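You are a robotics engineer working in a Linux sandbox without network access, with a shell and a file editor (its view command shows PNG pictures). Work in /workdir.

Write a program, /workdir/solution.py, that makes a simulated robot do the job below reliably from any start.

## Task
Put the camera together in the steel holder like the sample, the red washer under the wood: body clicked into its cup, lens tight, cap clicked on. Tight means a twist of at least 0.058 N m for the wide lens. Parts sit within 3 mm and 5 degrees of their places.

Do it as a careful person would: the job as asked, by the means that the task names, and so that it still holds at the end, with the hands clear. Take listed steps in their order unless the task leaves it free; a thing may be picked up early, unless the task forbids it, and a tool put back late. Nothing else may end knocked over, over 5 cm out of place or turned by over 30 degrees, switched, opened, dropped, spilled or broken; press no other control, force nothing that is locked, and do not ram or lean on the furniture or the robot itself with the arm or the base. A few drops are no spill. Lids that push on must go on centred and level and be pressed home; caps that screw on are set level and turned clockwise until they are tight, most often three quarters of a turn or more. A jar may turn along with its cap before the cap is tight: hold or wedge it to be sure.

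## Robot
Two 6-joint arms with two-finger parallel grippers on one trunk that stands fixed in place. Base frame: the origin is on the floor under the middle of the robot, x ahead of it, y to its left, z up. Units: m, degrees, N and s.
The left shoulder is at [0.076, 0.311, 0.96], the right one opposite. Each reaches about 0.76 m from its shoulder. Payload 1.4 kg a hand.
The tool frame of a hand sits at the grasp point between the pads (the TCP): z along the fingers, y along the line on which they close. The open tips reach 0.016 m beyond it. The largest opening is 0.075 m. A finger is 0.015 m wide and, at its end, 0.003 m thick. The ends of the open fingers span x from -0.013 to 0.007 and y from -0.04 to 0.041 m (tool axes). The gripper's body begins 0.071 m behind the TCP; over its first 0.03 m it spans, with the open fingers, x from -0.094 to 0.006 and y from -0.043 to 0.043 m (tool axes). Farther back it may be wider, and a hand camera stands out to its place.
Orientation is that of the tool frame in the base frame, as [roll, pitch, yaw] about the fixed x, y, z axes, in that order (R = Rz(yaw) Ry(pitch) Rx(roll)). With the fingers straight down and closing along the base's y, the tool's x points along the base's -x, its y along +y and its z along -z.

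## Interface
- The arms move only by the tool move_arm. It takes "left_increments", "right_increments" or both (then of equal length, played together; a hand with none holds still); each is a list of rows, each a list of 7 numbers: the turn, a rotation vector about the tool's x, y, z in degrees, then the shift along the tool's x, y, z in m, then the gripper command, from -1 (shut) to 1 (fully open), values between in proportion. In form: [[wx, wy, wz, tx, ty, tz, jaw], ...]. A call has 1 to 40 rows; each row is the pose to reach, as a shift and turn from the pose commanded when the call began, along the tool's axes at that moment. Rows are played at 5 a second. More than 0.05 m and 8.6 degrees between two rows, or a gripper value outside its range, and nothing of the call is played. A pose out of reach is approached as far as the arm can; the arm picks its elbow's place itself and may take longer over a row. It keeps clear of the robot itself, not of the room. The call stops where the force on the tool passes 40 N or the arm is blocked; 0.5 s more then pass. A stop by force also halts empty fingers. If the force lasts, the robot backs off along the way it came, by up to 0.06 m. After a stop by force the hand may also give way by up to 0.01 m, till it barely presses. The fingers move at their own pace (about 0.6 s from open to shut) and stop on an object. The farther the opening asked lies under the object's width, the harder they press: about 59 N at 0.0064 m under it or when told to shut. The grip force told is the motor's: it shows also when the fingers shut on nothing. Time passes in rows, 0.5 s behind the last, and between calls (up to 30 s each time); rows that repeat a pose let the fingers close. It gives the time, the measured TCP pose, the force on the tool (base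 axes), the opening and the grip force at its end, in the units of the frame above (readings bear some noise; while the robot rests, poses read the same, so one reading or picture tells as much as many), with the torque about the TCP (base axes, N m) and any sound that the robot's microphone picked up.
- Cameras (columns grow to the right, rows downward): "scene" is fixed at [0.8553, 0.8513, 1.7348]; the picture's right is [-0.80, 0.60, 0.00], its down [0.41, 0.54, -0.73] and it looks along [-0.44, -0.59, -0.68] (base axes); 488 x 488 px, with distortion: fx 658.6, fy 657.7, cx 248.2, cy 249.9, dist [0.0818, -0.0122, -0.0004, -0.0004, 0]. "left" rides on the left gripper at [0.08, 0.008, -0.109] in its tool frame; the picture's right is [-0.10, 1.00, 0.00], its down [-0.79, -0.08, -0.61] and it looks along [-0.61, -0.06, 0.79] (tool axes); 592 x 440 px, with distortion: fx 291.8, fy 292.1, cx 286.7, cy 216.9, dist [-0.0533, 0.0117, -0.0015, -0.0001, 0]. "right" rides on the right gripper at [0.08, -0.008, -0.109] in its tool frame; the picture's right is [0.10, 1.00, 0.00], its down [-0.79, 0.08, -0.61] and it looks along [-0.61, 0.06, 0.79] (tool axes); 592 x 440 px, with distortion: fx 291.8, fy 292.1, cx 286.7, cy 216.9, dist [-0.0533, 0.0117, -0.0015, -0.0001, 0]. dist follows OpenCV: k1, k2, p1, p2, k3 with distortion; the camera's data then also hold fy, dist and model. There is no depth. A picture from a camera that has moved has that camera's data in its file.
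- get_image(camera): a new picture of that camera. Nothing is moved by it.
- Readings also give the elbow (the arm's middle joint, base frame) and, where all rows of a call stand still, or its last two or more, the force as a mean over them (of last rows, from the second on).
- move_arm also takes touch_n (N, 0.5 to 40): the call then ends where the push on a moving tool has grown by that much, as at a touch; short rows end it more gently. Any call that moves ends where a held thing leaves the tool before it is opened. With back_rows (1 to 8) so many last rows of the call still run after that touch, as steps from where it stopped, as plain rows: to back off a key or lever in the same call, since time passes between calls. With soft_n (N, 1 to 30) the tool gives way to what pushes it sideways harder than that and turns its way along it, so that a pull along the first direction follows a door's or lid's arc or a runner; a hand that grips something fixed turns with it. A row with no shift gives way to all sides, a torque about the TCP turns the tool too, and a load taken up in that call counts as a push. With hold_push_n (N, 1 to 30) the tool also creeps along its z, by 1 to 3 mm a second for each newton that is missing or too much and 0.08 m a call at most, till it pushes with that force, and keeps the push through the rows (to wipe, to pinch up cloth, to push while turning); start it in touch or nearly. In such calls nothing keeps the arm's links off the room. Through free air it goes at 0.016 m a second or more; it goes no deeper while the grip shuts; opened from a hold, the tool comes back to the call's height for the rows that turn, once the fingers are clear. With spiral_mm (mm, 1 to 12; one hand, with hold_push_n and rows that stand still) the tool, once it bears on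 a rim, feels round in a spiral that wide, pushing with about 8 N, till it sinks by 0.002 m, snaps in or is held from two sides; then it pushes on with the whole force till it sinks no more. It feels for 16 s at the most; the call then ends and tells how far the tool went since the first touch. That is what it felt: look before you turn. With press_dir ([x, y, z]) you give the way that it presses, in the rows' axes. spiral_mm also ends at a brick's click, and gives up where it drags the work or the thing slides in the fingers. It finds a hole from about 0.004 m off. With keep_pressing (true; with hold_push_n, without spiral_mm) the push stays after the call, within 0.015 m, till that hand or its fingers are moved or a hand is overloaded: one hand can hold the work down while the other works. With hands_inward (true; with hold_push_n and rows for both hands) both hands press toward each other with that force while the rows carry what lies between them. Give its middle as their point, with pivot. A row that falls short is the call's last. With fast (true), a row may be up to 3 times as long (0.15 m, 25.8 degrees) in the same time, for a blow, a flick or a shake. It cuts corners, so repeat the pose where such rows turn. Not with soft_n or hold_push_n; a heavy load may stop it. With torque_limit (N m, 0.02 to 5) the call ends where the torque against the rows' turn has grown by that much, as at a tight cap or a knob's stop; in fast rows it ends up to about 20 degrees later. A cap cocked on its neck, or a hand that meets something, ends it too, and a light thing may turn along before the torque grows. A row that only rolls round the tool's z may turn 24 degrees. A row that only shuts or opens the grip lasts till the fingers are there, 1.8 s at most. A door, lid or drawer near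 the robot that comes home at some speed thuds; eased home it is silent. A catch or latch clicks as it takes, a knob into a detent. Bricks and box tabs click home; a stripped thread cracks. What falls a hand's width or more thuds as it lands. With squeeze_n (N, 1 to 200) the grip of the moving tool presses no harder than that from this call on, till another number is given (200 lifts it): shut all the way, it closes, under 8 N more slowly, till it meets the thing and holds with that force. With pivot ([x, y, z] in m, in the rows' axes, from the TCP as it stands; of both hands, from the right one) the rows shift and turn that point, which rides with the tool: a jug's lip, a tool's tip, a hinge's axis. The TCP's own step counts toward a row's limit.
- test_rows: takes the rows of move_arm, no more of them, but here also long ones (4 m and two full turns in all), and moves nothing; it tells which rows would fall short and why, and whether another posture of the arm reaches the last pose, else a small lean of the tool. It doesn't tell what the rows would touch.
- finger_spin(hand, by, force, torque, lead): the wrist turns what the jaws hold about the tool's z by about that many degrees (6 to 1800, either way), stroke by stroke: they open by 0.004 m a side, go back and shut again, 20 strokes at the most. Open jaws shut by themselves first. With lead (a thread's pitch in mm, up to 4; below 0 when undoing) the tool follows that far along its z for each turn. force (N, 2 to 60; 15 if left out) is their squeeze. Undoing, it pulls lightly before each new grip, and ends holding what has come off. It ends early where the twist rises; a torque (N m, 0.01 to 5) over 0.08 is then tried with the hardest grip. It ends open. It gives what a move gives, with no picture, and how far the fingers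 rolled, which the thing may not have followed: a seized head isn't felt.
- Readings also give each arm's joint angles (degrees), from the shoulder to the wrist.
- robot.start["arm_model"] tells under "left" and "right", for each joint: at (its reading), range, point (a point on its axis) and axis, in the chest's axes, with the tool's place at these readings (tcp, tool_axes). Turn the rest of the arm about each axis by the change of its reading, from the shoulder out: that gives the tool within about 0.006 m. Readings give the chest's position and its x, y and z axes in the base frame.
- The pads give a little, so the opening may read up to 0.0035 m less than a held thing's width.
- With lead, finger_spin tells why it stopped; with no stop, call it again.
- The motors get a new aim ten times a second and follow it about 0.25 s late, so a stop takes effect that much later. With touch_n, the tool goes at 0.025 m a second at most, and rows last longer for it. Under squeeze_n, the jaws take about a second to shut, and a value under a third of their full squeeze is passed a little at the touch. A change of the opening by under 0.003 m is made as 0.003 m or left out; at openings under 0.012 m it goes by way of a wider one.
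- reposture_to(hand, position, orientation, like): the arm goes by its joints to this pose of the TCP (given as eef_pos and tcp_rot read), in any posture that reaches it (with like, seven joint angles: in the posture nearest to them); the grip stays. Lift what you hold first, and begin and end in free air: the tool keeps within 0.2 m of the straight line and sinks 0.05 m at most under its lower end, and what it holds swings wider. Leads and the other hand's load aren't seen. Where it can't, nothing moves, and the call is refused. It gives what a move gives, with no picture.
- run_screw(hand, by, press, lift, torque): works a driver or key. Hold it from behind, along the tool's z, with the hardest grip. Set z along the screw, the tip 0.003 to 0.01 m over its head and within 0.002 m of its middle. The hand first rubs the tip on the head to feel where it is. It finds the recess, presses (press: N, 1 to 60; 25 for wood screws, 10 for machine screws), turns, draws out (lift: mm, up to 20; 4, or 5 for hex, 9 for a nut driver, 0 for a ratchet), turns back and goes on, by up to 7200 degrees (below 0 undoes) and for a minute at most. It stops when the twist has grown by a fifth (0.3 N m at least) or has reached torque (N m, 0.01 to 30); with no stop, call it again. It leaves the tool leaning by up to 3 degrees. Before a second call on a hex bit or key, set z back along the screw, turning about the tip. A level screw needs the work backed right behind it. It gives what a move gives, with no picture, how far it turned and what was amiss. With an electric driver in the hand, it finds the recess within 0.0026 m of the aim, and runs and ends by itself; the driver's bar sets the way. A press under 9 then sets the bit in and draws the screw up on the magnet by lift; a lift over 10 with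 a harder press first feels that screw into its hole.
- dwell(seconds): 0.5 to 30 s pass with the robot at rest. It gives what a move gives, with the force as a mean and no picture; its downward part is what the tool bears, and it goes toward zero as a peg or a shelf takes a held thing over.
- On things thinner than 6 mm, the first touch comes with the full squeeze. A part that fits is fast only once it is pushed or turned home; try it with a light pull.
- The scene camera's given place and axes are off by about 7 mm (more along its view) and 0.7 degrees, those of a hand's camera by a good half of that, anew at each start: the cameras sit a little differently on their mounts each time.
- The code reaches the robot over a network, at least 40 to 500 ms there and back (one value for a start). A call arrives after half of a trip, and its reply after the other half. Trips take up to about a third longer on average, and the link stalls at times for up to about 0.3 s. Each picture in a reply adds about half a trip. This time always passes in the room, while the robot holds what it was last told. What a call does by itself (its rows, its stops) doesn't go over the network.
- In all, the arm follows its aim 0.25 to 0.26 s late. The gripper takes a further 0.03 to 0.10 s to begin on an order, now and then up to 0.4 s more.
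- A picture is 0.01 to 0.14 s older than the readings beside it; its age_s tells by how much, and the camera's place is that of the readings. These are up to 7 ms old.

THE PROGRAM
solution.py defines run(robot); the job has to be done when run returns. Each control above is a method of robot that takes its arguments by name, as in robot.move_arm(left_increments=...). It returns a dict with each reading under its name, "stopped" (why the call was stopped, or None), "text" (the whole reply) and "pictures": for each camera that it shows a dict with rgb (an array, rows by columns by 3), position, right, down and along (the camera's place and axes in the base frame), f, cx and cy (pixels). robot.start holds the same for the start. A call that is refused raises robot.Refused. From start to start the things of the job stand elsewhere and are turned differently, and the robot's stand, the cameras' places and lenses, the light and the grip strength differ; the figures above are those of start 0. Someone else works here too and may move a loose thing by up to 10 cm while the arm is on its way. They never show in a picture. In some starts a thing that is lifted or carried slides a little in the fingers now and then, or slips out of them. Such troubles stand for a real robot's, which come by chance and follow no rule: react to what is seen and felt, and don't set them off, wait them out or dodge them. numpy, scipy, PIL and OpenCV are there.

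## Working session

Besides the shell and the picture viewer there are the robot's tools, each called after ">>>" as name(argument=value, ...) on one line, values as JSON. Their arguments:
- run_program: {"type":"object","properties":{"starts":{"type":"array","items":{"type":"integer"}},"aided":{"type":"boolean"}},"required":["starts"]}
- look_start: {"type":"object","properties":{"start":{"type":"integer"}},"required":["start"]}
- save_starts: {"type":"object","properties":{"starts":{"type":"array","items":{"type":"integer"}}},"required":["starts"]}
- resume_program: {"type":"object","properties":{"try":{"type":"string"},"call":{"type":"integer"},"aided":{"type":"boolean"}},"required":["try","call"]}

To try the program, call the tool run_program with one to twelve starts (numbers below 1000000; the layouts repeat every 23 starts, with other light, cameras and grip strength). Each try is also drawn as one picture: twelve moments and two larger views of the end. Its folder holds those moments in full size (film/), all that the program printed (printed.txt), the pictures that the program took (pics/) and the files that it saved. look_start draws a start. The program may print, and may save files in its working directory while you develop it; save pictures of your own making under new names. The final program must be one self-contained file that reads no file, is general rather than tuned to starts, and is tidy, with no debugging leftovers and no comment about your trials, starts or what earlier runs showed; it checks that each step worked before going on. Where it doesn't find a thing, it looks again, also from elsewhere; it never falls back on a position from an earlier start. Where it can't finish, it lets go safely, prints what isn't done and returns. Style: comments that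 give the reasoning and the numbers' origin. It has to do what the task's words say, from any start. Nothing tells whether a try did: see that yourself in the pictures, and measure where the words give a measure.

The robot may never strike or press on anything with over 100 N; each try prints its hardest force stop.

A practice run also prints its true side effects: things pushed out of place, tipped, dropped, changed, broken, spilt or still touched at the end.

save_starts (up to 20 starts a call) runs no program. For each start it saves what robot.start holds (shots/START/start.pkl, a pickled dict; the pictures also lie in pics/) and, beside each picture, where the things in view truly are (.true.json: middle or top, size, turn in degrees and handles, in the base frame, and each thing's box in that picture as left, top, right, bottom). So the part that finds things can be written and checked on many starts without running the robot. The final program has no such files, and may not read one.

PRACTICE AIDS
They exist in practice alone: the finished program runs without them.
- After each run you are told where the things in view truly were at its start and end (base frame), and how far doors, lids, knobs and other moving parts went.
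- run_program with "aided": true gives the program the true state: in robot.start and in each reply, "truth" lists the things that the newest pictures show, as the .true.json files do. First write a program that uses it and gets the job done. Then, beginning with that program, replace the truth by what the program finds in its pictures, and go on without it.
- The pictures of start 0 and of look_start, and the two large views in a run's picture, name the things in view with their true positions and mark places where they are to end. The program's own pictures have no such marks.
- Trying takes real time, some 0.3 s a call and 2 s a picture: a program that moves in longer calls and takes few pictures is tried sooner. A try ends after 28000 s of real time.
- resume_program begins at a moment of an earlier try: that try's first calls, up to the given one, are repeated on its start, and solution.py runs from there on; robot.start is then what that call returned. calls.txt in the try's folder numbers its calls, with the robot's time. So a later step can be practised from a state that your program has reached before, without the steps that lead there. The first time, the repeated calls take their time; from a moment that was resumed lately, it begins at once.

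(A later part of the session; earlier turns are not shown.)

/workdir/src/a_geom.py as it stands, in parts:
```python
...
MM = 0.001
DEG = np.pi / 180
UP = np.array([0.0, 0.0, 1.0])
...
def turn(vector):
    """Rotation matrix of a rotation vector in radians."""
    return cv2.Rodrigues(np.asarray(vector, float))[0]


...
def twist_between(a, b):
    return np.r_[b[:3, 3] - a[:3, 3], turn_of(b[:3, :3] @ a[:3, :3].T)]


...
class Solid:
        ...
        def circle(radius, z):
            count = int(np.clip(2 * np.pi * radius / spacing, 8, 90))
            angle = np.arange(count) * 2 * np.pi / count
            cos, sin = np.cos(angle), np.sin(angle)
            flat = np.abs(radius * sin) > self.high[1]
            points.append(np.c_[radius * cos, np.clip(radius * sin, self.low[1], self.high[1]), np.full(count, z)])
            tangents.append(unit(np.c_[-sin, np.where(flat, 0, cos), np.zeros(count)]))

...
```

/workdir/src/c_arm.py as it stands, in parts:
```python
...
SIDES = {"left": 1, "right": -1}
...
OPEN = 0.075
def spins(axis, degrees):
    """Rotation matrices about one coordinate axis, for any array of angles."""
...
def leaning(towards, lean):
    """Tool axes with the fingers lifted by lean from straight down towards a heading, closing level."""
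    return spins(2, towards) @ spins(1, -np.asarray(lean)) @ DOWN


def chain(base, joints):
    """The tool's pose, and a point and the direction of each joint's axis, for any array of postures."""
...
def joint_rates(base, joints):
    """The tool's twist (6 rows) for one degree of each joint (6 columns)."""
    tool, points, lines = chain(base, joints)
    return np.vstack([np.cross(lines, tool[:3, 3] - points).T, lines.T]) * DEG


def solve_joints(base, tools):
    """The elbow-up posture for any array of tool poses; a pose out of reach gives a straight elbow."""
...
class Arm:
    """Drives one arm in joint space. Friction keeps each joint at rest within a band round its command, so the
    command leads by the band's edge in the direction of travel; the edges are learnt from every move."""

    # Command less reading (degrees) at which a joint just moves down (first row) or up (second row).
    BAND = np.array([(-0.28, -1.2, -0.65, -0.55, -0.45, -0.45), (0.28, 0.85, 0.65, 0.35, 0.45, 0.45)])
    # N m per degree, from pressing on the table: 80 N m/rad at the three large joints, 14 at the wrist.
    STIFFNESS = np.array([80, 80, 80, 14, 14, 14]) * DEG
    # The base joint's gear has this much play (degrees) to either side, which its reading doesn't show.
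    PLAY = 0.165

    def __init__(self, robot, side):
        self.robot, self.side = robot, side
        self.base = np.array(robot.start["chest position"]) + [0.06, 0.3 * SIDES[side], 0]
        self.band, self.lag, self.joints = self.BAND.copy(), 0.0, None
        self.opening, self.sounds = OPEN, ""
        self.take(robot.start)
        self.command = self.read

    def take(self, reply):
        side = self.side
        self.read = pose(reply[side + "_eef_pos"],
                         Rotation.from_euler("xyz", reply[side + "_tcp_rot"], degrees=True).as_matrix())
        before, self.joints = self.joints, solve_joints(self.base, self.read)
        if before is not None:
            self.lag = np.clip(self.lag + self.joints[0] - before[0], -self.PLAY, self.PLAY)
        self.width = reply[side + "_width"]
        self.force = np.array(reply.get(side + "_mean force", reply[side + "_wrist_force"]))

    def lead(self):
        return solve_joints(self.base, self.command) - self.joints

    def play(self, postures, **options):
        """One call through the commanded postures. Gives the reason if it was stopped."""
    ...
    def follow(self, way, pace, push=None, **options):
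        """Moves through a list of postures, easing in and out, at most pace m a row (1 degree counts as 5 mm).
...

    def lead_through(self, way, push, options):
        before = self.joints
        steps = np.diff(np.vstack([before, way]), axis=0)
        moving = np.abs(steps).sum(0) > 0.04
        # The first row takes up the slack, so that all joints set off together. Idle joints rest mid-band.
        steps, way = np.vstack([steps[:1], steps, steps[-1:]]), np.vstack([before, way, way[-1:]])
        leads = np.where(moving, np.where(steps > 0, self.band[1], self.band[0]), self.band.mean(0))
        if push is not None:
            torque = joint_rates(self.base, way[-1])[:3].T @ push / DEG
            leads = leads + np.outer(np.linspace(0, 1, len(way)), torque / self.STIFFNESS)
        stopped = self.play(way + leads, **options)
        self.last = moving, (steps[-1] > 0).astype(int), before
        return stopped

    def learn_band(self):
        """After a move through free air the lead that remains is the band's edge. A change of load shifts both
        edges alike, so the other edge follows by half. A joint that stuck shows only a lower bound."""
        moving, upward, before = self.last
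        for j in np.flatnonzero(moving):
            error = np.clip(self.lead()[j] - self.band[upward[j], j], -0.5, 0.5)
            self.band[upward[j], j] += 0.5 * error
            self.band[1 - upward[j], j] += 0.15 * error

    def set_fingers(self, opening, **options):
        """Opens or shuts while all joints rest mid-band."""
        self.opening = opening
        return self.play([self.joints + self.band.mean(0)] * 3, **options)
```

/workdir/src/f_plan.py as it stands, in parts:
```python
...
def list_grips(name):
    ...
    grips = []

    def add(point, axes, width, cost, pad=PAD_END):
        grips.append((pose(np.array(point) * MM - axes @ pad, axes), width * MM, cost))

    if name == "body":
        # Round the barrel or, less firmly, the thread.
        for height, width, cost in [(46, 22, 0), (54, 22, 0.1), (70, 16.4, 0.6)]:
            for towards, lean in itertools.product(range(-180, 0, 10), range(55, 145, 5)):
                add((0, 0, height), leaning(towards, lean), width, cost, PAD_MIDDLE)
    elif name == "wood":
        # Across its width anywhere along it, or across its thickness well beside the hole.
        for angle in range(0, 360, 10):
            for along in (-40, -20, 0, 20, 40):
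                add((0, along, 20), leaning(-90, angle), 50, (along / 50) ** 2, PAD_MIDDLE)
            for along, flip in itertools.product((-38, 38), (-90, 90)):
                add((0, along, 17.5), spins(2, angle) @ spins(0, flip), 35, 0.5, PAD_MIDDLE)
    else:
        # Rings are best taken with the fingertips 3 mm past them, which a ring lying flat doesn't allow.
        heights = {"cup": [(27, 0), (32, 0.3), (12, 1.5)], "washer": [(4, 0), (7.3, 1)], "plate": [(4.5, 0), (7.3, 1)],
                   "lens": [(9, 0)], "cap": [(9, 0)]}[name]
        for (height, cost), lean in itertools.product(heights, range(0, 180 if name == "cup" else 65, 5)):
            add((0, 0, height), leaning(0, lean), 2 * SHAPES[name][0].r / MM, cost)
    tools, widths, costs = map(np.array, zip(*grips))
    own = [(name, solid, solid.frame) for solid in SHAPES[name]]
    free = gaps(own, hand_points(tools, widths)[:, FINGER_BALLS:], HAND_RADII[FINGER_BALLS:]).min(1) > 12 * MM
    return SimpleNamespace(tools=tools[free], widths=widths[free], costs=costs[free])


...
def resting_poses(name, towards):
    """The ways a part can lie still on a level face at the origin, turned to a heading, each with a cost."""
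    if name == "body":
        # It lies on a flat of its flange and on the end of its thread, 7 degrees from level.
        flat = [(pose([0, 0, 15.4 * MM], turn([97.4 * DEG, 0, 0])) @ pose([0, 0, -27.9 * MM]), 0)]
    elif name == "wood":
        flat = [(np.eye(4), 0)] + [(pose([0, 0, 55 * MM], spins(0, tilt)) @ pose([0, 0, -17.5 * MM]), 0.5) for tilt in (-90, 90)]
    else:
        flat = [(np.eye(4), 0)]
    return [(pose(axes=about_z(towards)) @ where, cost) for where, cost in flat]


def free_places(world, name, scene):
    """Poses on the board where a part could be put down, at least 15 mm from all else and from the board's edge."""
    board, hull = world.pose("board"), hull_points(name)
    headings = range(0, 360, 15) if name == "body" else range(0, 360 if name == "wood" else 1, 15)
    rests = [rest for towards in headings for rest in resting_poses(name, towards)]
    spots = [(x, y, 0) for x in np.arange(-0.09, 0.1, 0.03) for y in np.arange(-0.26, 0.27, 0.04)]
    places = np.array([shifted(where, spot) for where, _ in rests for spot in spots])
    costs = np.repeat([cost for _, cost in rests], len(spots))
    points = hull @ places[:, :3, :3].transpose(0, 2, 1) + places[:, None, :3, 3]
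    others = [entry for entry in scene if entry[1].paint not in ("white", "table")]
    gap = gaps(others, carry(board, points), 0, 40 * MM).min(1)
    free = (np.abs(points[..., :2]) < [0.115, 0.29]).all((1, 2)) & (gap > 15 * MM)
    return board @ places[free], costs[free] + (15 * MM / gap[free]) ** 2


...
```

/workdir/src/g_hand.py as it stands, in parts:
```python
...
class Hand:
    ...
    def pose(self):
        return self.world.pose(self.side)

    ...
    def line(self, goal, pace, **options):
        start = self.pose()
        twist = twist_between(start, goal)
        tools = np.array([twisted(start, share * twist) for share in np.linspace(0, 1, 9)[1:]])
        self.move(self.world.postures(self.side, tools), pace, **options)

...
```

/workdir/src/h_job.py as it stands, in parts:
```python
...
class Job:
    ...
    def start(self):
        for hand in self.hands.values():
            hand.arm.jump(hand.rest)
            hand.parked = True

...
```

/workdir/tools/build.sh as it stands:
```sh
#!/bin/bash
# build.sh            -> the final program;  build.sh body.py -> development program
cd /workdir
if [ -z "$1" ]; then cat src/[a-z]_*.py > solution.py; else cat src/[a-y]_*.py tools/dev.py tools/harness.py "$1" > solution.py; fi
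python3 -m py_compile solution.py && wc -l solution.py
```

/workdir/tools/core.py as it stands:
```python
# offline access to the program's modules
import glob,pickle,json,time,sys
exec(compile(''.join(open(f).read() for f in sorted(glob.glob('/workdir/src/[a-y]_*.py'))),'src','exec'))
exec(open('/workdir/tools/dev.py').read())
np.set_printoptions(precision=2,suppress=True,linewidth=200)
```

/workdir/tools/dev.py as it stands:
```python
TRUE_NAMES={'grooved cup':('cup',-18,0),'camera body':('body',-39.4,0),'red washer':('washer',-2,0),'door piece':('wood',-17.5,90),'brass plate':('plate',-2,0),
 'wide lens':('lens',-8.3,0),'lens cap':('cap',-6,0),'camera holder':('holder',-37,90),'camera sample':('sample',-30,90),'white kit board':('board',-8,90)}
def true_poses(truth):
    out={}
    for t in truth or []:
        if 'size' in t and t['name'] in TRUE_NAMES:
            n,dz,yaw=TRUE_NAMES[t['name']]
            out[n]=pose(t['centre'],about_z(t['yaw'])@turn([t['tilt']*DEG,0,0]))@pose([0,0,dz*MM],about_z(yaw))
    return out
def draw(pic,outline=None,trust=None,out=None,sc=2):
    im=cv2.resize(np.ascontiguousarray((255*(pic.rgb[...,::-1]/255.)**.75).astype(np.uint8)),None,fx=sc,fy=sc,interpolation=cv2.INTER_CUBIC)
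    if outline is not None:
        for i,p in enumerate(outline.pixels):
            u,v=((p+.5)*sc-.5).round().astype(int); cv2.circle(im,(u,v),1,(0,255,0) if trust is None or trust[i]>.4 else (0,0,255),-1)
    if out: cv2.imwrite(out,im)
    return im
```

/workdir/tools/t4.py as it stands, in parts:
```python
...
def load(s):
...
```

```bash
cd /workdir; export OMP_NUM_THREADS=1; cat > tools/ctl.py <<'E'
exec(open('tools/core.py').read())
log=pickle.load(open(sys.argv[1]+'/log.pkl','rb'))
prev={}
for i,(name,k,o,cmd) in enumerate(log):
    if name!='move_arm': continue
    for h in SIDES:
        base=np.array([.06,.3*SIDES[h],.96])
        T=pose(o[h+'_eef_pos'],Rotation.from_euler('xyz',o[h+'_tcp_rot'],degrees=True).as_matrix()); q=solve_joints(base,T)
        if h+'_increments' in k:
            rows=np.array(k[h+'_increments']); C=cmd[h]@pose(rows[-1,3:6],turn(rows[-1,:3]*DEG)); qc=solve_joints(base,C)
            if h in prev: print('%3d %s n%2d'%(i+1,h[0],len(rows)),'dq',' '.join('%6.2f'%v for v in q-prev[h][0]),' lead',' '.join('%5.2f'%v for v in qc-q),' dcmd',' '.join('%5.2f'%v for v in np.clip(qc-solve_joints(base,cmd[h]),-9,9)))
        prev[h]=(q,)
E
python3 tools/ctl.py runs/012_start3; python3 tools/t4.py 3
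```

```text
  6 l n14 dq -21.05  12.83 -10.51 -10.33  -0.81  -2.24  lead -0.33  0.64 -0.58 -0.61 -0.08 -0.36  dcmd -9.00  9.00 -9.00 -9.00 -1.11 -2.62
  8 l n32 dq  76.64 -12.91  -2.76  50.07   0.91   1.74  lead  0.30 -0.55 -0.58  0.35 -0.11 -0.03  dcmd  9.00 -9.00 -2.75  9.00  0.89  2.06
  9 r n23 dq  58.37   1.86  11.77 -39.14   0.68  -0.57  lead  0.21  0.36  0.59 -0.54 -0.22  0.02  dcmd  9.00  2.73  9.00 -9.00  0.26 -0.86
 11 r n14 dq  17.98  14.93 -15.00  -5.70   1.18   2.11  lead  0.09  0.77 -0.86 -0.40  0.27  0.42  dcmd  9.00  9.00 -9.00 -5.56  1.66  2.51
 13 r n18 dq -34.32  -8.07   1.89  19.75  -1.44  -0.88  lead -0.23 -0.86  0.24  0.74  0.19  0.10  dcmd -9.00 -9.00  2.99  9.00 -1.52 -1.20
 14 r n18 dq -42.50  -9.57   1.81  25.76  -0.61  -0.78  lead -0.19 -0.91  0.35  0.17 -0.12  0.20  dcmd -9.00 -9.00  1.93  9.00 -0.92 -0.69
 15 l n23 dq -36.21  15.97  -2.51 -21.86 -19.06 -32.87  lead -0.15  0.77 -0.44 -0.21 -0.24 -0.22  dcmd -9.00  9.00 -2.65 -9.00 -9.00 -9.00
 16 l n23 dq -35.32  15.72  -2.28 -21.49 -18.82 -32.52  lead -0.31  0.86 -0.79 -0.13 -0.31 -0.25  dcmd -9.00  9.00 -2.63 -9.00 -9.00 -9.00
 18 l n11 dq  -0.57   2.62   1.24  -3.91  -0.53   0.17  lead -0.18  0.76  0.60 -0.67 -0.72  0.09  dcmd -0.44  2.52  2.63 -4.46 -0.94  0.52
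 20 l n10 dq  -0.63   2.39   0.58  -3.19  -0.02   0.31  lead -0.08  0.47  0.86 -1.05 -0.23  0.35  dcmd -0.52  2.10  0.84 -3.57  0.47  0.57
 22 l n 7 dq   0.09  -0.24   0.23  -0.73   0.13  -0.36  lead -0.00 -0.95 -0.19  0.49  0.33 -0.27  dcmd  0.16 -1.66 -0.82  0.81  0.68 -0.98
 23 l n 9 dq  -0.03   0.04  -0.00  -0.21   0.34   1.10  lead  0.11 -0.18  0.04 -0.02  0.18  0.51  dcmd  0.09  0.82  0.23 -0.73  0.20  1.88
 24 l n 6 dq   0.00  -0.24  -0.01   0.14   0.04   0.07  lead  0.08 -0.88  0.05  0.59 -0.19 -0.01  dcmd -0.03 -0.95 -0.00  0.75 -0.33 -0.46
 25 l n 3 dq   0.06   0.03  -0.03   0.03  -0.12   0.02  lead  0.03 -0.17  0.07 -0.17 -0.03  0.04  dcmd  0.00  0.75 -0.01 -0.73  0.04  0.07
 26 l n12 dq   0.03  -2.42  -1.75   4.32   0.06   0.03  lead  0.06 -1.24 -0.57  0.54 -0.21  0.03  dcmd  0.06 -3.49 -2.39  5.03 -0.12  0.02
 28 l n19 dq   1.39   1.55 -13.58  -1.51  29.68  46.34  lead  0.23  0.49 -0.39 -0.25  0.54  0.56  dcmd  1.56  3.27 -9.00 -2.31  9.00  9.00
 29 l n19 dq   0.66   9.01 -12.69  -0.79  27.72  43.08  lead  0.09  0.50 -0.03 -0.43 -0.05 -0.03  dcmd  0.52  9.00 -9.00 -0.96  9.00  9.00
 31 l n12 dq   0.36  -0.06   2.61  -1.45   0.06   0.02  lead  0.27 -0.90  0.24 -0.21 -0.04 -0.54  dcmd  0.54 -1.45  2.88 -1.24  0.08 -0.49
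 33 l n 8 dq   0.00  -0.14   0.22  -0.13   0.37   0.37  lead  0.13 -1.13 -0.18  0.20  0.37  0.51  dcmd -0.13 -0.37 -0.20  0.28  0.78  1.42
 34 l n 7 dq  -0.04  -0.04   0.01  -0.25  -0.07  -0.07  lead  0.17 -1.25  0.03 -0.36  0.10 -0.53  dcmd  0.00 -0.15  0.22 -0.81 -0.34 -1.10
 35 l n 7 dq   0.06  -0.04  -0.05   0.10   0.03  -0.20  lead  0.07 -1.33  0.09 -0.02  0.00 -0.68  dcmd -0.04 -0.12  0.01  0.44 -0.07 -0.34
 36 l n 6 dq   0.02  -0.06   0.01   0.18   0.03   0.26  lead  0.12 -1.36  0.03 -0.10  0.00  0.19  dcmd  0.06 -0.09 -0.05  0.10  0.03  1.13
 37 l n 6 dq   0.03   0.06  -0.15   0.05  -0.07  -0.11  lead  0.11 -0.49 -0.55  0.03  0.10 -0.04  dcmd  0.02  0.94 -0.73  0.18  0.03 -0.34
 38 l n 7 dq   0.01  -0.13  -0.11   0.46  -0.01   0.30  lead  0.12 -1.35  0.12 -0.38  0.04  0.29  dcmd  0.03 -0.99  0.57  0.05 -0.07  0.63
 40 l n 7 dq  -0.04   0.03   0.33  -0.42   0.12   0.08  lead  0.17 -0.48 -0.31 -0.35 -0.09  0.43  dcmd  0.01  0.90 -0.11 -0.39 -0.01  0.23
 41 l n 7 dq   0.03  -0.08  -0.08  -0.01  -0.09  -0.01  lead  0.10 -0.37 -0.75  0.10  0.13  0.86  dcmd -0.04  0.03 -0.51  0.44  0.12  0.43
 42 l n 6 dq  -0.05   0.03  -0.30   0.03  -0.00   0.03  lead  0.18 -0.47 -0.52  0.06  0.03  0.83  dcmd  0.03 -0.08 -0.08 -0.01 -0.09 -0.00
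 44 l n 6 dq  -0.02   0.15  -0.12   0.02   0.10   0.26  lead  0.16  0.37  0.10  0.07 -0.07  0.67  dcmd -0.05  1.00  0.50  0.03 -0.00  0.10
 45 l n 8 dq   0.07  -0.12   0.16   0.20  -0.46  -1.11  lead  0.07 -0.35 -0.18 -0.11 -0.21 -0.35  dcmd -0.02 -0.84 -0.12  0.02 -0.59 -2.13
 46 l n 6 dq  -0.05  -0.04   0.07  -0.34   0.09   0.08  lead  0.18 -0.43 -0.09 -0.34 -0.05  0.07  dcmd  0.07 -0.12  0.16 -0.57  0.25  0.51
 47 l n26 dq  -0.06   2.62   3.66  -6.28   0.00   0.12  lead  0.19  0.91  0.39 -0.71  0.05  0.03  dcmd -0.05  3.96  4.14 -6.66  0.09  0.08
 49 l n 3 dq  -0.01  -0.09   0.00   0.37   0.10   0.10  lead  0.14 -0.38 -0.03 -0.27 -0.05  0.05  dcmd -0.06 -1.38 -0.41  0.81  0.00  0.12
 50 l n12 dq  -0.57  -4.97  -0.47   5.35   0.29   0.71  lead -0.14 -0.99 -1.03  0.89  0.30  0.40  dcmd -0.85 -5.59 -1.47  6.52  0.64  1.06
== 3 [0.56 0.01]
  body   NONE 0.7s
  cap    | l c4.7 w35 z9 take h +20 l 50 put h -30 l 50 0.8s
```

```bash
cd /workdir; cat > /tmp/body.py <<'E'
def body(job,r):
    np.set_printoptions(precision=2)
    job.start(); a=job.hands['left'].arm
    q0=solve_joints(a.base,pose([.555,.05,.93],leaning(-25,45)))
    a.follow([q0],.03); a.play([q0]*2)
    c=q0.copy(); out={'stair':[]}
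    for sg,n in ((1,24),(-1,36),(1,24)):
        for i in range(n):
            c=c+sg*np.array([.05,.12,.12,.08,.08,.08]); a.play([c]); out['stair'].append((c-q0,a.joints-q0))
    rng=np.random.default_rng(0); mid=a.BAND.mean(0); half=(a.BAND[1]-a.BAND[0])/2
    for mode in ('A1','A3','B','C'):
        out[mode]=[]
        for i in range(24):
            g=q0+rng.uniform(-.4,.4,6); q=a.joints; s=np.sign(g-q)
            if mode=='A1': rows=[q+mid+s*half,g+mid+s*half,g+mid+s*half,g+mid]
            if mode=='A3': rows=[q+mid+s*half*.8]+[q+(g-q)*t+mid+s*half for t in (.25,.5,.75,1,1,1)]+[g+mid]
            if mode=='B': rows=[g+mid+half*amp*(-1)**k for k,amp in enumerate(np.linspace(1.7,.7,14))]+[g+mid]
            if mode=='C': rows=[g+mid-half*2.2]*2+[g+mid+half*t for t in (-.3,.3,.7,1,1)]+[g+mid]
            a.play(rows); q1=a.joints
            a.take(r.dwell(seconds=.5)) if i<6 else None
            out[mode].append((g-q0,q-q0,q1-q0,a.joints-q0))
    pickle.dump(out,open('fr.pkl','wb'))
E
tools/build.sh /tmp/body.py
```

```text
1343 solution.py
```

>>> run_program(starts=[3,5], aided=true)

```text
start 3: the program ran to its end; ended at 426 s after 208 calls; force stops 0; side effects: none; picture: runs/013_start3/film.png
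truly, at the start (base frame, m): grooved cup middle [0.383, -0.033, 0.776], turned 8.0 degrees; red washer middle [0.44, 0.215, 0.767], turned -90.0 degrees; door piece middle [0.433, -0.14, 0.775], turned -90.0 degrees; brass plate middle [0.535, 0.22, 0.767], turned -90.0 degrees; camera body middle [0.526, 0.296, 0.772], turned -119.0 degrees; wide lens middle [0.379, 0.154, 0.766], turned 98.0 degrees; lens cap middle [0.466, 0.03, 0.764], turned -160.0 degrees; camera sample middle [0.543, -0.18, 0.788], turned -90.0 degrees; white kit board middle [0.495, 0.01, 0.766], turned -90.0 degrees; camera holder middle [0.555, 0.01, 0.795], turned -90.0 degrees
truly, at the end (base frame, m): grooved cup middle [0.383, -0.033, 0.776], turned 8.0 degrees; red washer middle [0.44, 0.215, 0.767], turned -90.0 degrees; door piece middle [0.433, -0.14, 0.775], turned -90.0 degrees; brass plate middle [0.535, 0.22, 0.767], turned -90.0 degrees; camera body middle [0.526, 0.296, 0.772], turned -119.0 degrees; wide lens middle [0.379, 0.154, 0.766], turned 98.0 degrees; lens cap middle [0.466, 0.03, 0.764], turned -160.0 degrees; camera holder middle [0.555, 0.01, 0.795], turned -90.0 degrees; white kit board middle [0.495, 0.01, 0.766], turned -90.0 degrees; camera sample middle [0.543, -0.18, 0.788], turned -90.0 degrees; computer mouse middle [0.662, 0.4, 0.762], turned 120.0 degrees; left mouse button middle [0.637, 0.419, 0.763], turned to -0.0 degrees (shut 0.0, open 2.0); right arrow key middle [0.764, 0.376, 0.759], slid to -0.0 (shut 0.0, open 0.002); right mouse button middle [0.657, 0.432, 0.763], turned to -0.0 degrees (shut 0.0, open 2.0); left arrow key middle [0.748, 0.41, 0.759], slid to -0.0 (shut 0.0, open 0.002); right shift key middle [0.776, 0.395, 0.759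], slid to -0.0 (shut 0.0, open 0.002)
truly, parts that move: left mouse button turns from 0 (shut) to 2 (open) degrees: -0 at the start, -0 to -0 on the way, -0 at the end; right arrow key slides from 0 (shut) to 2 (open) mm: -0 at the start, -0 to -0 on the way, -0 at the end; right mouse button turns from 0 (shut) to 2 (open) degrees: -0 at the start, -0 to -0 on the way, -0 at the end; left arrow key slides from 0 (shut) to 2 (open) mm: -0 at the start, -0 to -0 on the way, -0 at the end; right shift key slides from 0 (shut) to 2 (open) mm: -0 at the start, -0 to -0 on the way, -0 at the end

start 5: the program ran to its end; ended at 342 s after 208 calls; force stops 0; side effects: none; picture: runs/013_start5/film.png
truly, at the start (base frame, m): grooved cup middle [0.498, 0.087, 0.776], turned -115.0 degrees; red washer middle [0.54, 0.265, 0.767], turned -90.0 degrees; door piece middle [0.533, -0.09, 0.775], turned -90.0 degrees; brass plate middle [0.635, 0.27, 0.767], turned -90.0 degrees; camera body middle [0.468, 0.151, 0.769], turned -77.0 degrees; wide lens middle [0.501, 0.024, 0.766], turned 32.0 degrees; lens cap middle [0.471, -0.08, 0.764], turned -140.0 degrees; camera sample middle [0.643, -0.13, 0.788], turned -90.0 degrees; white kit board middle [0.595, 0.06, 0.766], turned -90.0 degrees
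truly, at the end (base frame, m): grooved cup middle [0.498, 0.087, 0.776], turned -115.0 degrees; red washer middle [0.54, 0.265, 0.767], turned -90.0 degrees; door piece middle [0.533, -0.09, 0.775], turned -90.0 degrees; brass plate middle [0.635, 0.27, 0.767], turned -90.0 degrees; camera body middle [0.468, 0.151, 0.769], turned -77.0 degrees; wide lens middle [0.501, 0.024, 0.766], turned 32.0 degrees; lens cap middle [0.471, -0.08, 0.764], turned -140.0 degrees; white kit board middle [0.595, 0.06, 0.766], turned -90.0 degrees; camera holder middle [0.655, 0.06, 0.795], turned -90.0 degrees; camera sample middle [0.643, -0.13, 0.788], turned -90.0 degrees
truly, parts that move: left mouse button turns from 0 (shut) to 2 (open) degrees: -0 at the start, -0 to -0 on the way, -0 at the end
```

```bash
cd /workdir; cat > /tmp/p.py <<'E'
import pickle,numpy as np,cv2
np.set_printoptions(precision=2,suppress=True,linewidth=200)
im=np.full((700,1500,3),255,np.uint8)
for row,s in enumerate((3,5)):
    o=pickle.load(open(f'runs/013_start{s}/fr.pkl','rb'))
    S=np.array(o['stair'])
    for j in range(6):
        sc=100/np.abs(S[:,0,j]).max()
        P=np.c_[j*250+100+S[:,0,j]*sc,row*350+200-S[:,1,j]*sc].astype(int)
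        cv2.polylines(im,[P],False,(200,200,200))
        for i,p in enumerate(P): cv2.circle(im,tuple(map(int,p)),2,(0,0,255) if 24<=i<60 else (255,0,0),-1)
        cv2.line(im,(j*250,row*350+300),(j*250+220,row*350+80),(0,200,0))
    for m in ('A1','A3','B','C'):
        A=np.array(o[m]); e=A[:,2]-A[:,0]; sg=np.sign(A[:,0]-A[:,1])
        X=[np.linalg.lstsq(np.c_[np.ones(len(e)),sg[:,j]],e[:,j],rcond=None)[0] for j in range(6)]; X=np.array(X)
        res=e-X[:,0]-sg*X[:,1]
        print(s,m,'bias',X[:,0],'over',X[:,1],'sd',res.std(0),'creep',np.abs(A[:6,3]-A[:6,2]).max(0))
cv2.imwrite('view/m.png',im)
E
python3 /tmp/p.py
```

```text
3 A1 bias [ 0.04  0.05 -0.    0.01 -0.   -0.02] over [-0.04 -0.1   0.15  0.11  0.07 -0.  ] sd [0.09 0.17 0.22 0.18 0.14 0.11] creep [0.03 0.02 0.05 0.05 0.09 0.09]
3 A3 bias [ 0.02 -0.01  0.11 -0.11 -0.03 -0.09] over [-0.04  0.05  0.22  0.07  0.1   0.03] sd [0.09 0.12 0.18 0.2  0.14 0.06] creep [0.03 0.08 0.17 0.18 0.12 0.07]
3 B bias [ 0.02 -0.01  0.06 -0.14 -0.04 -0.07] over [-0.04  0.03  0.03  0.02 -0.02 -0.02] sd [0.11 0.21 0.29 0.19 0.13 0.1 ] creep [0.04 0.06 0.1  0.14 0.08 0.03]
3 C bias [ 0.    0.17  0.02  0.11 -0.06 -0.03] over [-0.02  0.02 -0.06 -0.09  0.02 -0.02] sd [0.07 0.16 0.27 0.21 0.13 0.11] creep [0.1  0.08 0.08 0.07 0.02 0.02]
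5 A1 bias [ 0.02  0.06  0.12 -0.07 -0.   -0.01] over [-0.07 -0.08  0.15  0.07  0.1   0.08] sd [0.07 0.11 0.23 0.23 0.11 0.1 ] creep [0.06 0.08 0.12 0.14 0.06 0.07]
5 A3 bias [-0.02  0.09 -0.01 -0.04 -0.04  0.02] over [-0.04  0.    0.22  0.12  0.09  0.08] sd [0.07 0.12 0.18 0.17 0.12 0.12] creep [0.15 0.04 0.07 0.13 0.13 0.04]
5 B bias [-0.01  0.08 -0.01 -0.09 -0.03  0.01] over [-0.04 -0.06 -0.   -0.05  0.01  0.01] sd [0.08 0.09 0.2  0.14 0.09 0.09] creep [0.1  0.07 0.12 0.17 0.08 0.07]
5 C bias [-0.03  0.09  0.01  0.19 -0.    0.04] over [ 0.01  0.01 -0.07 -0.03  0.02 -0.04] sd [0.07 0.13 0.2  0.15 0.09 0.08] creep [0.11 0.09 0.14 0.14 0.05 0.04]
```

View /workdir/view/m.png

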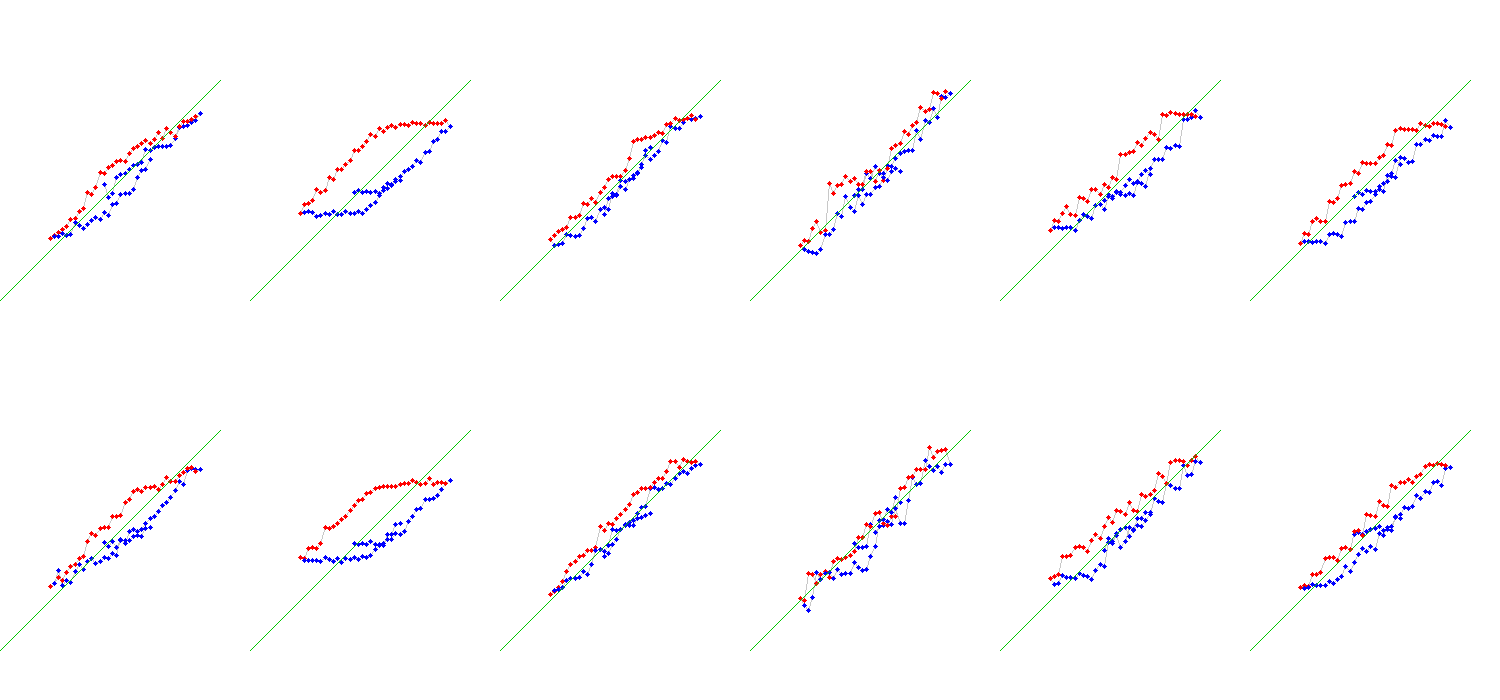

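```bash
cd /workdir; cat > /tmp/p.py <<'E'
exec(open('tools/core.py').read())
log=pickle.load(open('runs/013_start3/log.pkl','rb'))
for i,(name,k,o,cmd) in enumerate(log):
    if (name=='dwell' or (i+1<len(log) and log[i+1][0]=='dwell')) and i<104: print(name[:5],o['left_eef_pos'],o['left_tcp_rot'],o['left_joint angles'],'|',o['right_eef_pos'],o['right_tcp_rot'],o['right_joint angles'])
E
python3 /tmp/p.py
```

```text
move_ [0.5577, 0.0512, 0.9314] [-179.7, 45.4, 155.7] [26.9, 34.2, 0.0, 80.3, 20.2, 91.5, 1.8] | [0.2667, -0.4455, 0.9849] [-179.9, 0.1, 144.7] [-35.1, 5.2, 0.0, 98.0, 76.7, 90.1, 0.2]
dwell [0.5577, 0.0512, 0.9316] [-179.7, 45.4, 155.7] [26.9, 34.2, 0.0, 80.3, 20.2, 91.5, 1.8] | [0.2667, -0.4455, 0.9849] [-179.9, 0.1, 144.7] [-35.1, 5.2, 0.0, 98.0, 76.7, 90.1, 0.2]
move_ [0.5543, 0.0531, 0.9276] [179.3, 44.4, 154.6] [27.0, 34.2, 0.0, 80.6, 20.9, 91.7, 1.1] | [0.2667, -0.4454, 0.9849] [-179.9, 0.1, 144.8] [-35.1, 5.2, 0.0, 98.0, 76.7, 90.1, 0.2]
dwell [0.5545, 0.0533, 0.9276] [179.3, 44.4, 154.6] [27.0, 34.2, 0.0, 80.6, 20.8, 91.7, 1.1] | [0.2666, -0.4454, 0.9849] [-179.9, 0.1, 144.8] [-35.1, 5.2, 0.0, 98.0, 76.7, 90.1, 0.1]
move_ [0.5564, 0.0542, 0.9304] [179.5, 45.2, 155.4] [26.8, 33.9, 0.0, 80.9, 20.0, 92.1, 1.6] | [0.2666, -0.4454, 0.9849] [-179.9, 0.1, 144.8] [-35.1, 5.2, 0.0, 98.0, 76.7, 90.1, 0.1]
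dwell [0.5564, 0.0541, 0.9306] [179.5, 45.2, 155.5] [26.9, 33.9, 0.0, 80.9, 20.0, 92.1, 1.6] | [0.2666, -0.4454, 0.9849] [-179.9, 0.1, 144.8] [-35.1, 5.2, 0.0, 98.0, 76.7, 90.1, 0.1]
move_ [0.5565, 0.0493, 0.9329] [180.0, 45.5, 155.1] [27.1, 34.0, 0.0, 80.2, 20.3, 91.6, 1.5] | [0.2666, -0.4454, 0.9849] [-179.9, 0.1, 144.8] [-35.1, 5.2, 0.0, 98.0, 76.7, 90.1, 0.1]
dwell [0.5565, 0.0493, 0.9329] [180.0, 45.5, 155.1] [27.1, 34.0, 0.0, 80.2, 20.3, 91.6, 1.5] | [0.2666, -0.4454, 0.9849] [-179.9, 0.1, 144.8] [-35.1, 5.2, 0.0, 98.0, 76.7, 90.1, 0.1]
move_ [0.5518, 0.0531, 0.9249] [-180.0, 44.0, 155.4] [27.0, 34.1, 0.0, 81.3, 20.7, 91.7, 1.8] | [0.2666, -0.4454, 0.9849] [-179.9, 0.1, 144.8] [-35.1, 5.2, 0.0, 98.0, 76.7, 90.1, 0.1]
dwell [0.5519, 0.0532, 0.9249] [-180.0, 44.0, 155.5] [27.0, 34.1, 0.0, 81.3, 20.6, 91.7, 1.8] | [0.2666, -0.4454, 0.9849] [-179.9, 0.1, 144.8] [-35.1, 5.2, 0.0, 98.0, 76.7, 90.1, 0.1]
move_ [0.5575, 0.0512, 0.9332] [-180.0, 45.6, 155.2] [26.9, 34.0, 0.0, 80.3, 20.2, 91.5, 1.5] | [0.2666, -0.4454, 0.985] [-179.9, 0.1, 144.8] [-35.1, 5.2, 0.0, 98.0, 76.7, 90.1, 0.1]
dwell [0.5574, 0.0511, 0.9333] [-180.0, 45.6, 155.2] [26.9, 34.0, 0.0, 80.3, 20.2, 91.6, 1.5] | [0.2666, -0.4454, 0.985] [-179.9, 0.1, 144.8] [-35.1, 5.2, 0.0, 98.0, 76.7, 90.1, 0.1]
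```

```bash
cd /workdir; python3 - <<'E'
s=open('src/c_arm.py').read()
s=s.replace('''        before, self.joints = self.joints, solve_joints(self.base, self.read)
''','''        # Angles are rounded to 0.1 degree and the TCP to 0.1 mm; together they fix the joints to about 0.02 degree.
        turn_, shoulder, _, elbow, pitch, swing, roll = reply[side + "_joint angles"]
        rough = np.array([-SIDES[side] * turn_, shoulder, elbow, pitch, SIDES[side] * (swing - 90), SIDES[side] * roll])
        weights = np.r_[np.full(3, 0.7 / MM), np.full(3, 0.7 / DEG)]
        rates = weights[:, None] * joint_rates(self.base, rough)
        error = weights * twist_between(chain(self.base, rough)[0], self.read)
        before, self.joints = self.joints, rough + np.linalg.solve(rates.T @ rates + np.eye(6), rates.T @ error)
''')
open('src/c_arm.py','w').write(s)
E
cat > /tmp/p.py <<'E'
exec(open('tools/core.py').read())
class R: pass
im=np.full((700,1500,3),255,np.uint8)
for row,s in enumerate((3,5)):
    log=pickle.load(open(f'runs/013_start{s}/log.pkl','rb')); o=pickle.load(open(f'runs/013_start{s}/fr.pkl','rb'))
    r=R(); r.start=pickle.load(open(f'shots/{s}/start.pkl','rb')); a=Arm(r,'left'); Q=[]; D=[]
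    for name,k,rep,cmd in log:
        q=a.joints; a.take(rep)
        if name=='move_arm': Q.append(a.joints)
        if name=='dwell': D.append(a.joints-q)
    print('creep',np.abs(D).max(0), 'resid',twist_between(chain(a.base,a.joints)[0],a.read)*[1e3,1e3,1e3,57,57,57])
    q0=solve_joints(a.base,pose([.555,.05,.93],leaning(-25,45))); Q=np.array(Q)-q0; Q=Q[-180:]
    S=np.array(o['stair']); S[:,1]=Q[:84]
    for j in range(6):
        sc=120/np.abs(S[:,0,j]).max()
        P=np.c_[j*250+100+S[:,0,j]*sc,row*350+200-S[:,1,j]*sc].astype(int)
        cv2.polylines(im,[P],False,(200,200,200))
        for i,p in enumerate(P): cv2.circle(im,tuple(map(int,p)),2,(0,0,255) if 24<=i<60 else (255,0,0),-1)
        cv2.line(im,(j*250,row*350+300),(j*250+220,row*350+80),(0,200,0))
    J=joint_rates(a.base,q0)[:3]*1e3
    for i,m in enumerate(('A1','A3','B','C')):
        A=np.array(o[m]); e=Q[84+24*i:108+24*i]-A[:,0]; sg=np.sign(A[:,0]-A[:,1])
        X=[np.linalg.lstsq(np.c_[np.ones(len(e)),sg[:,j]],e[:,j],rcond=None)[0] for j in range(6)]; X=np.array(X)
        res=e-X[:,0]-sg*X[:,1]
        print(s,m,'bias',X[:,0],'over',X[:,1],'sd',res.std(0),'tcp',(res@J.T).std(0))
cv2.imwrite('view/m.png',im)
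E
python3 /tmp/p.py
```

```text
creep [0.09 0.07 0.12 0.06 0.1  0.07] resid [ 0.03 -0.02 -0.    0.02  0.06 -0.07]
3 A1 bias [ 0.04  0.05  0.    0.   -0.   -0.03] over [-0.04 -0.09  0.14  0.09  0.07 -0.  ] sd [0.09 0.16 0.21 0.18 0.13 0.11] tcp [0.89 0.75 1.61]
3 A3 bias [ 0.02 -0.01  0.12 -0.11 -0.04 -0.09] over [-0.04  0.05  0.23  0.07  0.11  0.03] sd [0.08 0.12 0.17 0.2  0.13 0.07] tcp [0.74 0.69 0.75]
3 B bias [ 0.03 -0.02  0.07 -0.15 -0.05 -0.07] over [-0.04  0.02  0.03  0.   -0.02 -0.02] sd [0.1  0.2  0.3  0.2  0.12 0.09] tcp [1.16 0.9  1.28]
3 C bias [ 0.    0.16  0.04  0.1  -0.06 -0.03] over [-0.02  0.02 -0.08 -0.06  0.01 -0.01] sd [0.07 0.16 0.26 0.19 0.12 0.11] tcp [0.84 0.67 1.02]
creep [0.14 0.05 0.08 0.16 0.1  0.07] resid [-0.02  0.02  0.   -0.01 -0.02 -0.01]
5 A1 bias [ 0.02  0.07  0.11 -0.07  0.01 -0.  ] over [-0.07 -0.08  0.12  0.07  0.1   0.08] sd [0.07 0.11 0.22 0.21 0.12 0.1 ] tcp [0.86 0.69 1.38]
5 A3 bias [-0.02  0.09 -0.01 -0.04 -0.05  0.01] over [-0.04 -0.    0.23  0.13  0.08  0.07] sd [0.07 0.12 0.18 0.15 0.13 0.13] tcp [0.76 0.61 1.03]
5 B bias [-0.01  0.08 -0.01 -0.09 -0.04  0.  ] over [-0.04 -0.06  0.01 -0.06  0.    0.  ] sd [0.09 0.1  0.2  0.12 0.08 0.08] tcp [0.81 0.78 1.22]
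5 C bias [-0.03  0.1   0.    0.2   0.01  0.04] over [ 0.01  0.01 -0.07 -0.03  0.01 -0.04] sd [0.07 0.14 0.22 0.16 0.09 0.08] tcp [0.75 0.71 1.  ]
```

View /workdir/view/m.png

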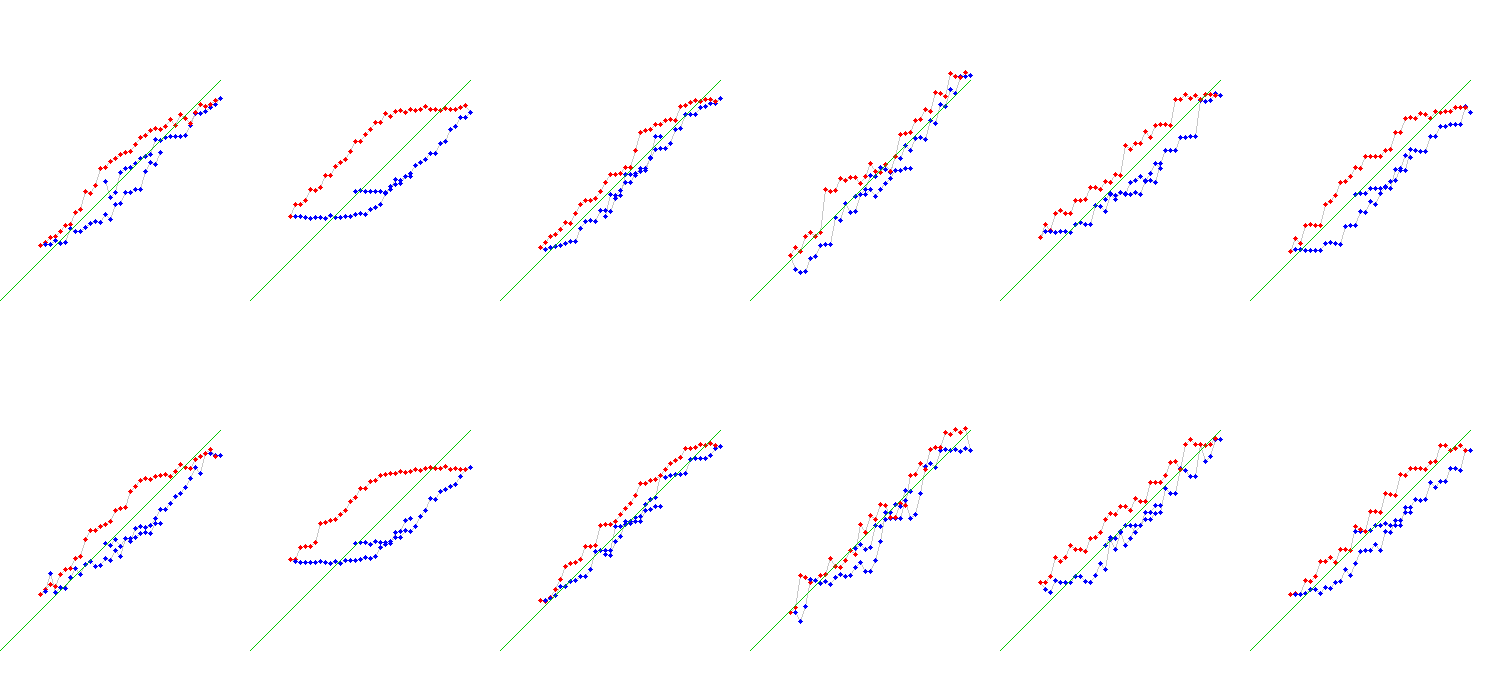

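```bash
cd /workdir; python3 - <<'E'
s=open('src/c_arm.py').read()
s=s.replace("[(-0.28, -1.2, -0.65, -0.55, -0.45, -0.45), (0.28, 0.85, 0.65, 0.35, 0.45, 0.45)]","[(-0.3, -1.2, -0.5, -0.45, -0.37, -0.4), (0.3, 0.8, 0.42, 0.35, 0.37, 0.4)]")
a=s.index('    def lead_through'); b=s.index('    def set_fingers')
s=s[:a]+'''    def lead_through(self, way, push, options):
        steps = np.diff(np.vstack([self.joints, way]), axis=0)
        moving = np.abs(steps).sum(0) > 0.04
        # The first row takes up the slack, so that all joints set off together. Idle joints rest mid-band,
        # and so do all once they have arrived: there they neither creep nor lean on anything.
        steps, way = steps[[0, *range(len(way)), -1, -1, -1]], np.vstack([self.joints, way, way[[-1, -1, -1]]])
        leads = np.where(moving, np.where(steps > 0, self.band[1], self.band[0]), self.band.mean(0))
        if push is None:
            leads[-1] = self.band.mean(0)
        else:
            leads += np.outer(np.linspace(0, 1, len(way)), self.bend(push))
        stopped = self.play(way + leads + self.bend(self.load * UP), **options)
        self.missed = moving, (steps[-1] > 0).astype(int), way[-1] - self.joints
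        return stopped

    def bend(self, force):
        """The lead at which the tool exerts a force (base axes)."""
        return joint_rates(self.base, self.joints)[:3].T @ force / DEG / self.STIFFNESS

    def learn_band(self):
        """After a move through free air, what a joint has missed its goal by is partly chance and partly an
        error in the band's edge. A change of load shifts both edges alike, so the other edge follows a little."""
        moving, upward, missed = self.missed
        for j in np.flatnonzero(moving):
            error = np.clip(missed[j], -0.5, 0.5)
            self.band[upward[j], j] += 0.3 * error
            self.band[1 - upward[j], j] += 0.1 * error

'''+s[b:]
s=s.replace("[self.joints + self.band.mean(0)] * 3","[self.joints + self.band.mean(0) + self.bend(self.load * UP)] * 3")
s=s.replace('''        self.opening, self.sounds = OPEN, ""
''','''        self.opening, self.load, self.sounds = OPEN, 0.0, ""
''')
s=s.replace('''    def lead(self):
        return solve_joints(self.base, self.command) - self.joints

''','')
open('src/c_arm.py','w').write(s)
s=open('src/f_plan.py').read()
s=s.replace("range(55, 145, 5)):","[*range(55, 145, 5), *range(-140, -50, 10)]):")
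s=s.replace("range(0, 180 if name == \"cup\" else 65, 5)","range(-180, 180, 5) if name == \"cup\" else range(-30, 65, 5)")
s=s.replace('''    else:
        flat = [(np.eye(4), 0)]
''','''    elif name == "cup":
        flat = [(np.eye(4), 0), (pose([0, 0, 15.4 * MM], spins(0, 90)) @ pose([0, 0, -18 * MM]), 2)]
    else:
        flat = [(np.eye(4), 0)]
''')
s=s.replace('''    headings = range(0, 360, 15) if name == "body" else range(0, 360 if name == "wood" else 1, 15)
''','''    headings = range(0, 360 if name in ("cup", "body", "wood") else 1, 15)
''')
open('src/f_plan.py','w').write(s)
E
export OMP_NUM_THREADS=1; (python3 tools/t4.py 0 1 2 3 4 5 6 7 8 9 10 11 > /tmp/a.txt 2>&1 &  python3 tools/t4.py 12 13 14 15 17 18 19 20 21 22 > /tmp/b.txt 2>&1; wait); cat /tmp/a.txt /tmp/b.txt | grep -v "^  cap .*c[45]\.[0-9] w35[^|]*$"
```

```text
== 0 [0.56 0.01]
== 1 [ 0.6  -0.04]
  wood   | r c8.8 w50 z19 take h +68 l 40 put h +75 l 50 | r c1.3 w35 z18 take h -15 l 80 put h -10 l 90 3.0s
== 2 [0.56 0.01]
  body   | r c4.8 w16 z67 take h+114 l 24 put h +10 l 75 1.4s
== 3 [0.56 0.01]
  body   | l c7.6 w22 z48 take h -29 l  7 put h +45 l  7 | l c0.4 w22 z42 take h +45 l 37 put h  -0 l 60 3.2s
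== 4 [ 0.66 -0.09]
  body   | l c5.3 w16 z67 take h +65 l 24 put h -10 l 75 0.4s
  wood   | r c8.9 w50 z16 take h +47 l 40 put h +90 l 50 | r c1.4 w35 z18 take h  -0 l 80 put h -10 l 90 3.8s
  plate  | l c11.2 w46 z7 take h -15 l 45 put h -38 l 45 | r c2.8 w46 z7 take h +22 l 50 put h +23 l 50 9.9s
== 5 [0.66 0.06]
  body   | l c7.2 w22 z57 take h +13 l  7 put h +90 l  3 | l c0.4 w22 z42 take h -90 l 32 put h  +0 l 65 5.1s
  wood   | l c9.5 w50 z16 take h -90 l 50 put h -90 l 40 | l c1.3 w35 z18 take h  +0 l 80 put h +10 l 90 4.3s
== 6 [0.66 0.06]
  cup    NONE 159.8s
  wood   | r c9.4 w50 z19 take h +77 l 40 put h  -0 l 50 | r c1.9 w35 z18 take h +90 l 70 put h +20 l 90 4.6s
== 7 [ 0.56 -0.09]
  body   | l c6.2 w22 z50 take h +51 l 37 put h -20 l 65 0.5s
== 8 [ 0.51 -0.09]
== 9 [0.66 0.11]
  wood   | r c9.1 w50 z16 take h +41 l 40 put h -30 l 50 | r c1.4 w35 z18 take h +60 l 80 put h +10 l 90 2.4s
== 10 [ 0.6  -0.04]
  wood   | r c9.1 w50 z16 take h +49 l 40 put h +90 l 50 | r c1.5 w35 z18 take h  -0 l 80 put h -10 l 90 3.7s
== 11 [0.51 0.06]
  body   | l c7.6 w22 z44 take h -65 l  8 put h-105 l  8 | l c0.6 w22 z42 take h +75 l 37 put h  -0 l 60 6.9s
== 12 [ 0.6  -0.04]
  wood   | r c8.6 w50 z19 take h +77 l 40 put h +75 l 50 | r c1.3 w35 z18 take h -15 l 80 put h -10 l 90 3.3s
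== 13 [0.51 0.01]
== 14 [0.6  0.06]
  body   | l c8.2 w22 z46 take h +65 l 27 put h-105 l 28 | l c0.6 w22 z43 take h +75 l 27 put h  +0 l 70 5.8s
  wood   | r c12.6 w50 z17 take h-138 l 10 put h +15 l 80 | l c2.7 w35 z18 take h -75 l 20 put h -70 l 90 3.9s
== 15 [0.51 0.06]
== 17 [0.51 0.06]
  body   | l c8.0 w22 z49 take h -46 l  7 put h-105 l  3 | l c0.5 w22 z42 take h +75 l 37 put h  -0 l 60 6.1s
== 18 [0.56 0.01]
  body   | l c9.6 w16 z69 take h  +8 l 13 put h-120 l 13 | l c0.4 w22 z42 take h +60 l 37 put h  -0 l 60 5.6s
== 19 [0.6  0.06]
  body   | l c8.1 w22 z48 take h -50 l 12 put h  -9 l 12 | l c0.4 w22 z42 take h +45 l 37 put h  -0 l 60 6.8s
  wood   | l c9.1 w50 z16 take h -90 l 50 put h-105 l 40 | l c1.3 w35 z18 take h -15 l 70 put h +20 l 90 3.6s
== 20 [0.6  0.06]
  wood   | r c24.2 w50 z17 take h  +0 l  0 put h +15 l 90 | l c2.7 w35 z18 take h -75 l 20 put h -70 l 90 5.3s
== 21 [ 0.6  -0.04]
  wood   | r c8.8 w50 z16 take h+105 l 50 put h+105 l 40 | r c1.2 w35 z18 take h +15 l 80 put h -10 l 90 3.7s
== 22 [0.6  0.06]
  cup    NONE 128.2s
  body   | l c7.5 w22 z43 take h -65 l 37 put h -30 l 75 0.9s
  wood   | l c8.9 w50 z16 take h -68 l 50 put h-105 l 40 | l c1.4 w35 z18 take h -15 l 70 put h +20 l 90 3.1s
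```

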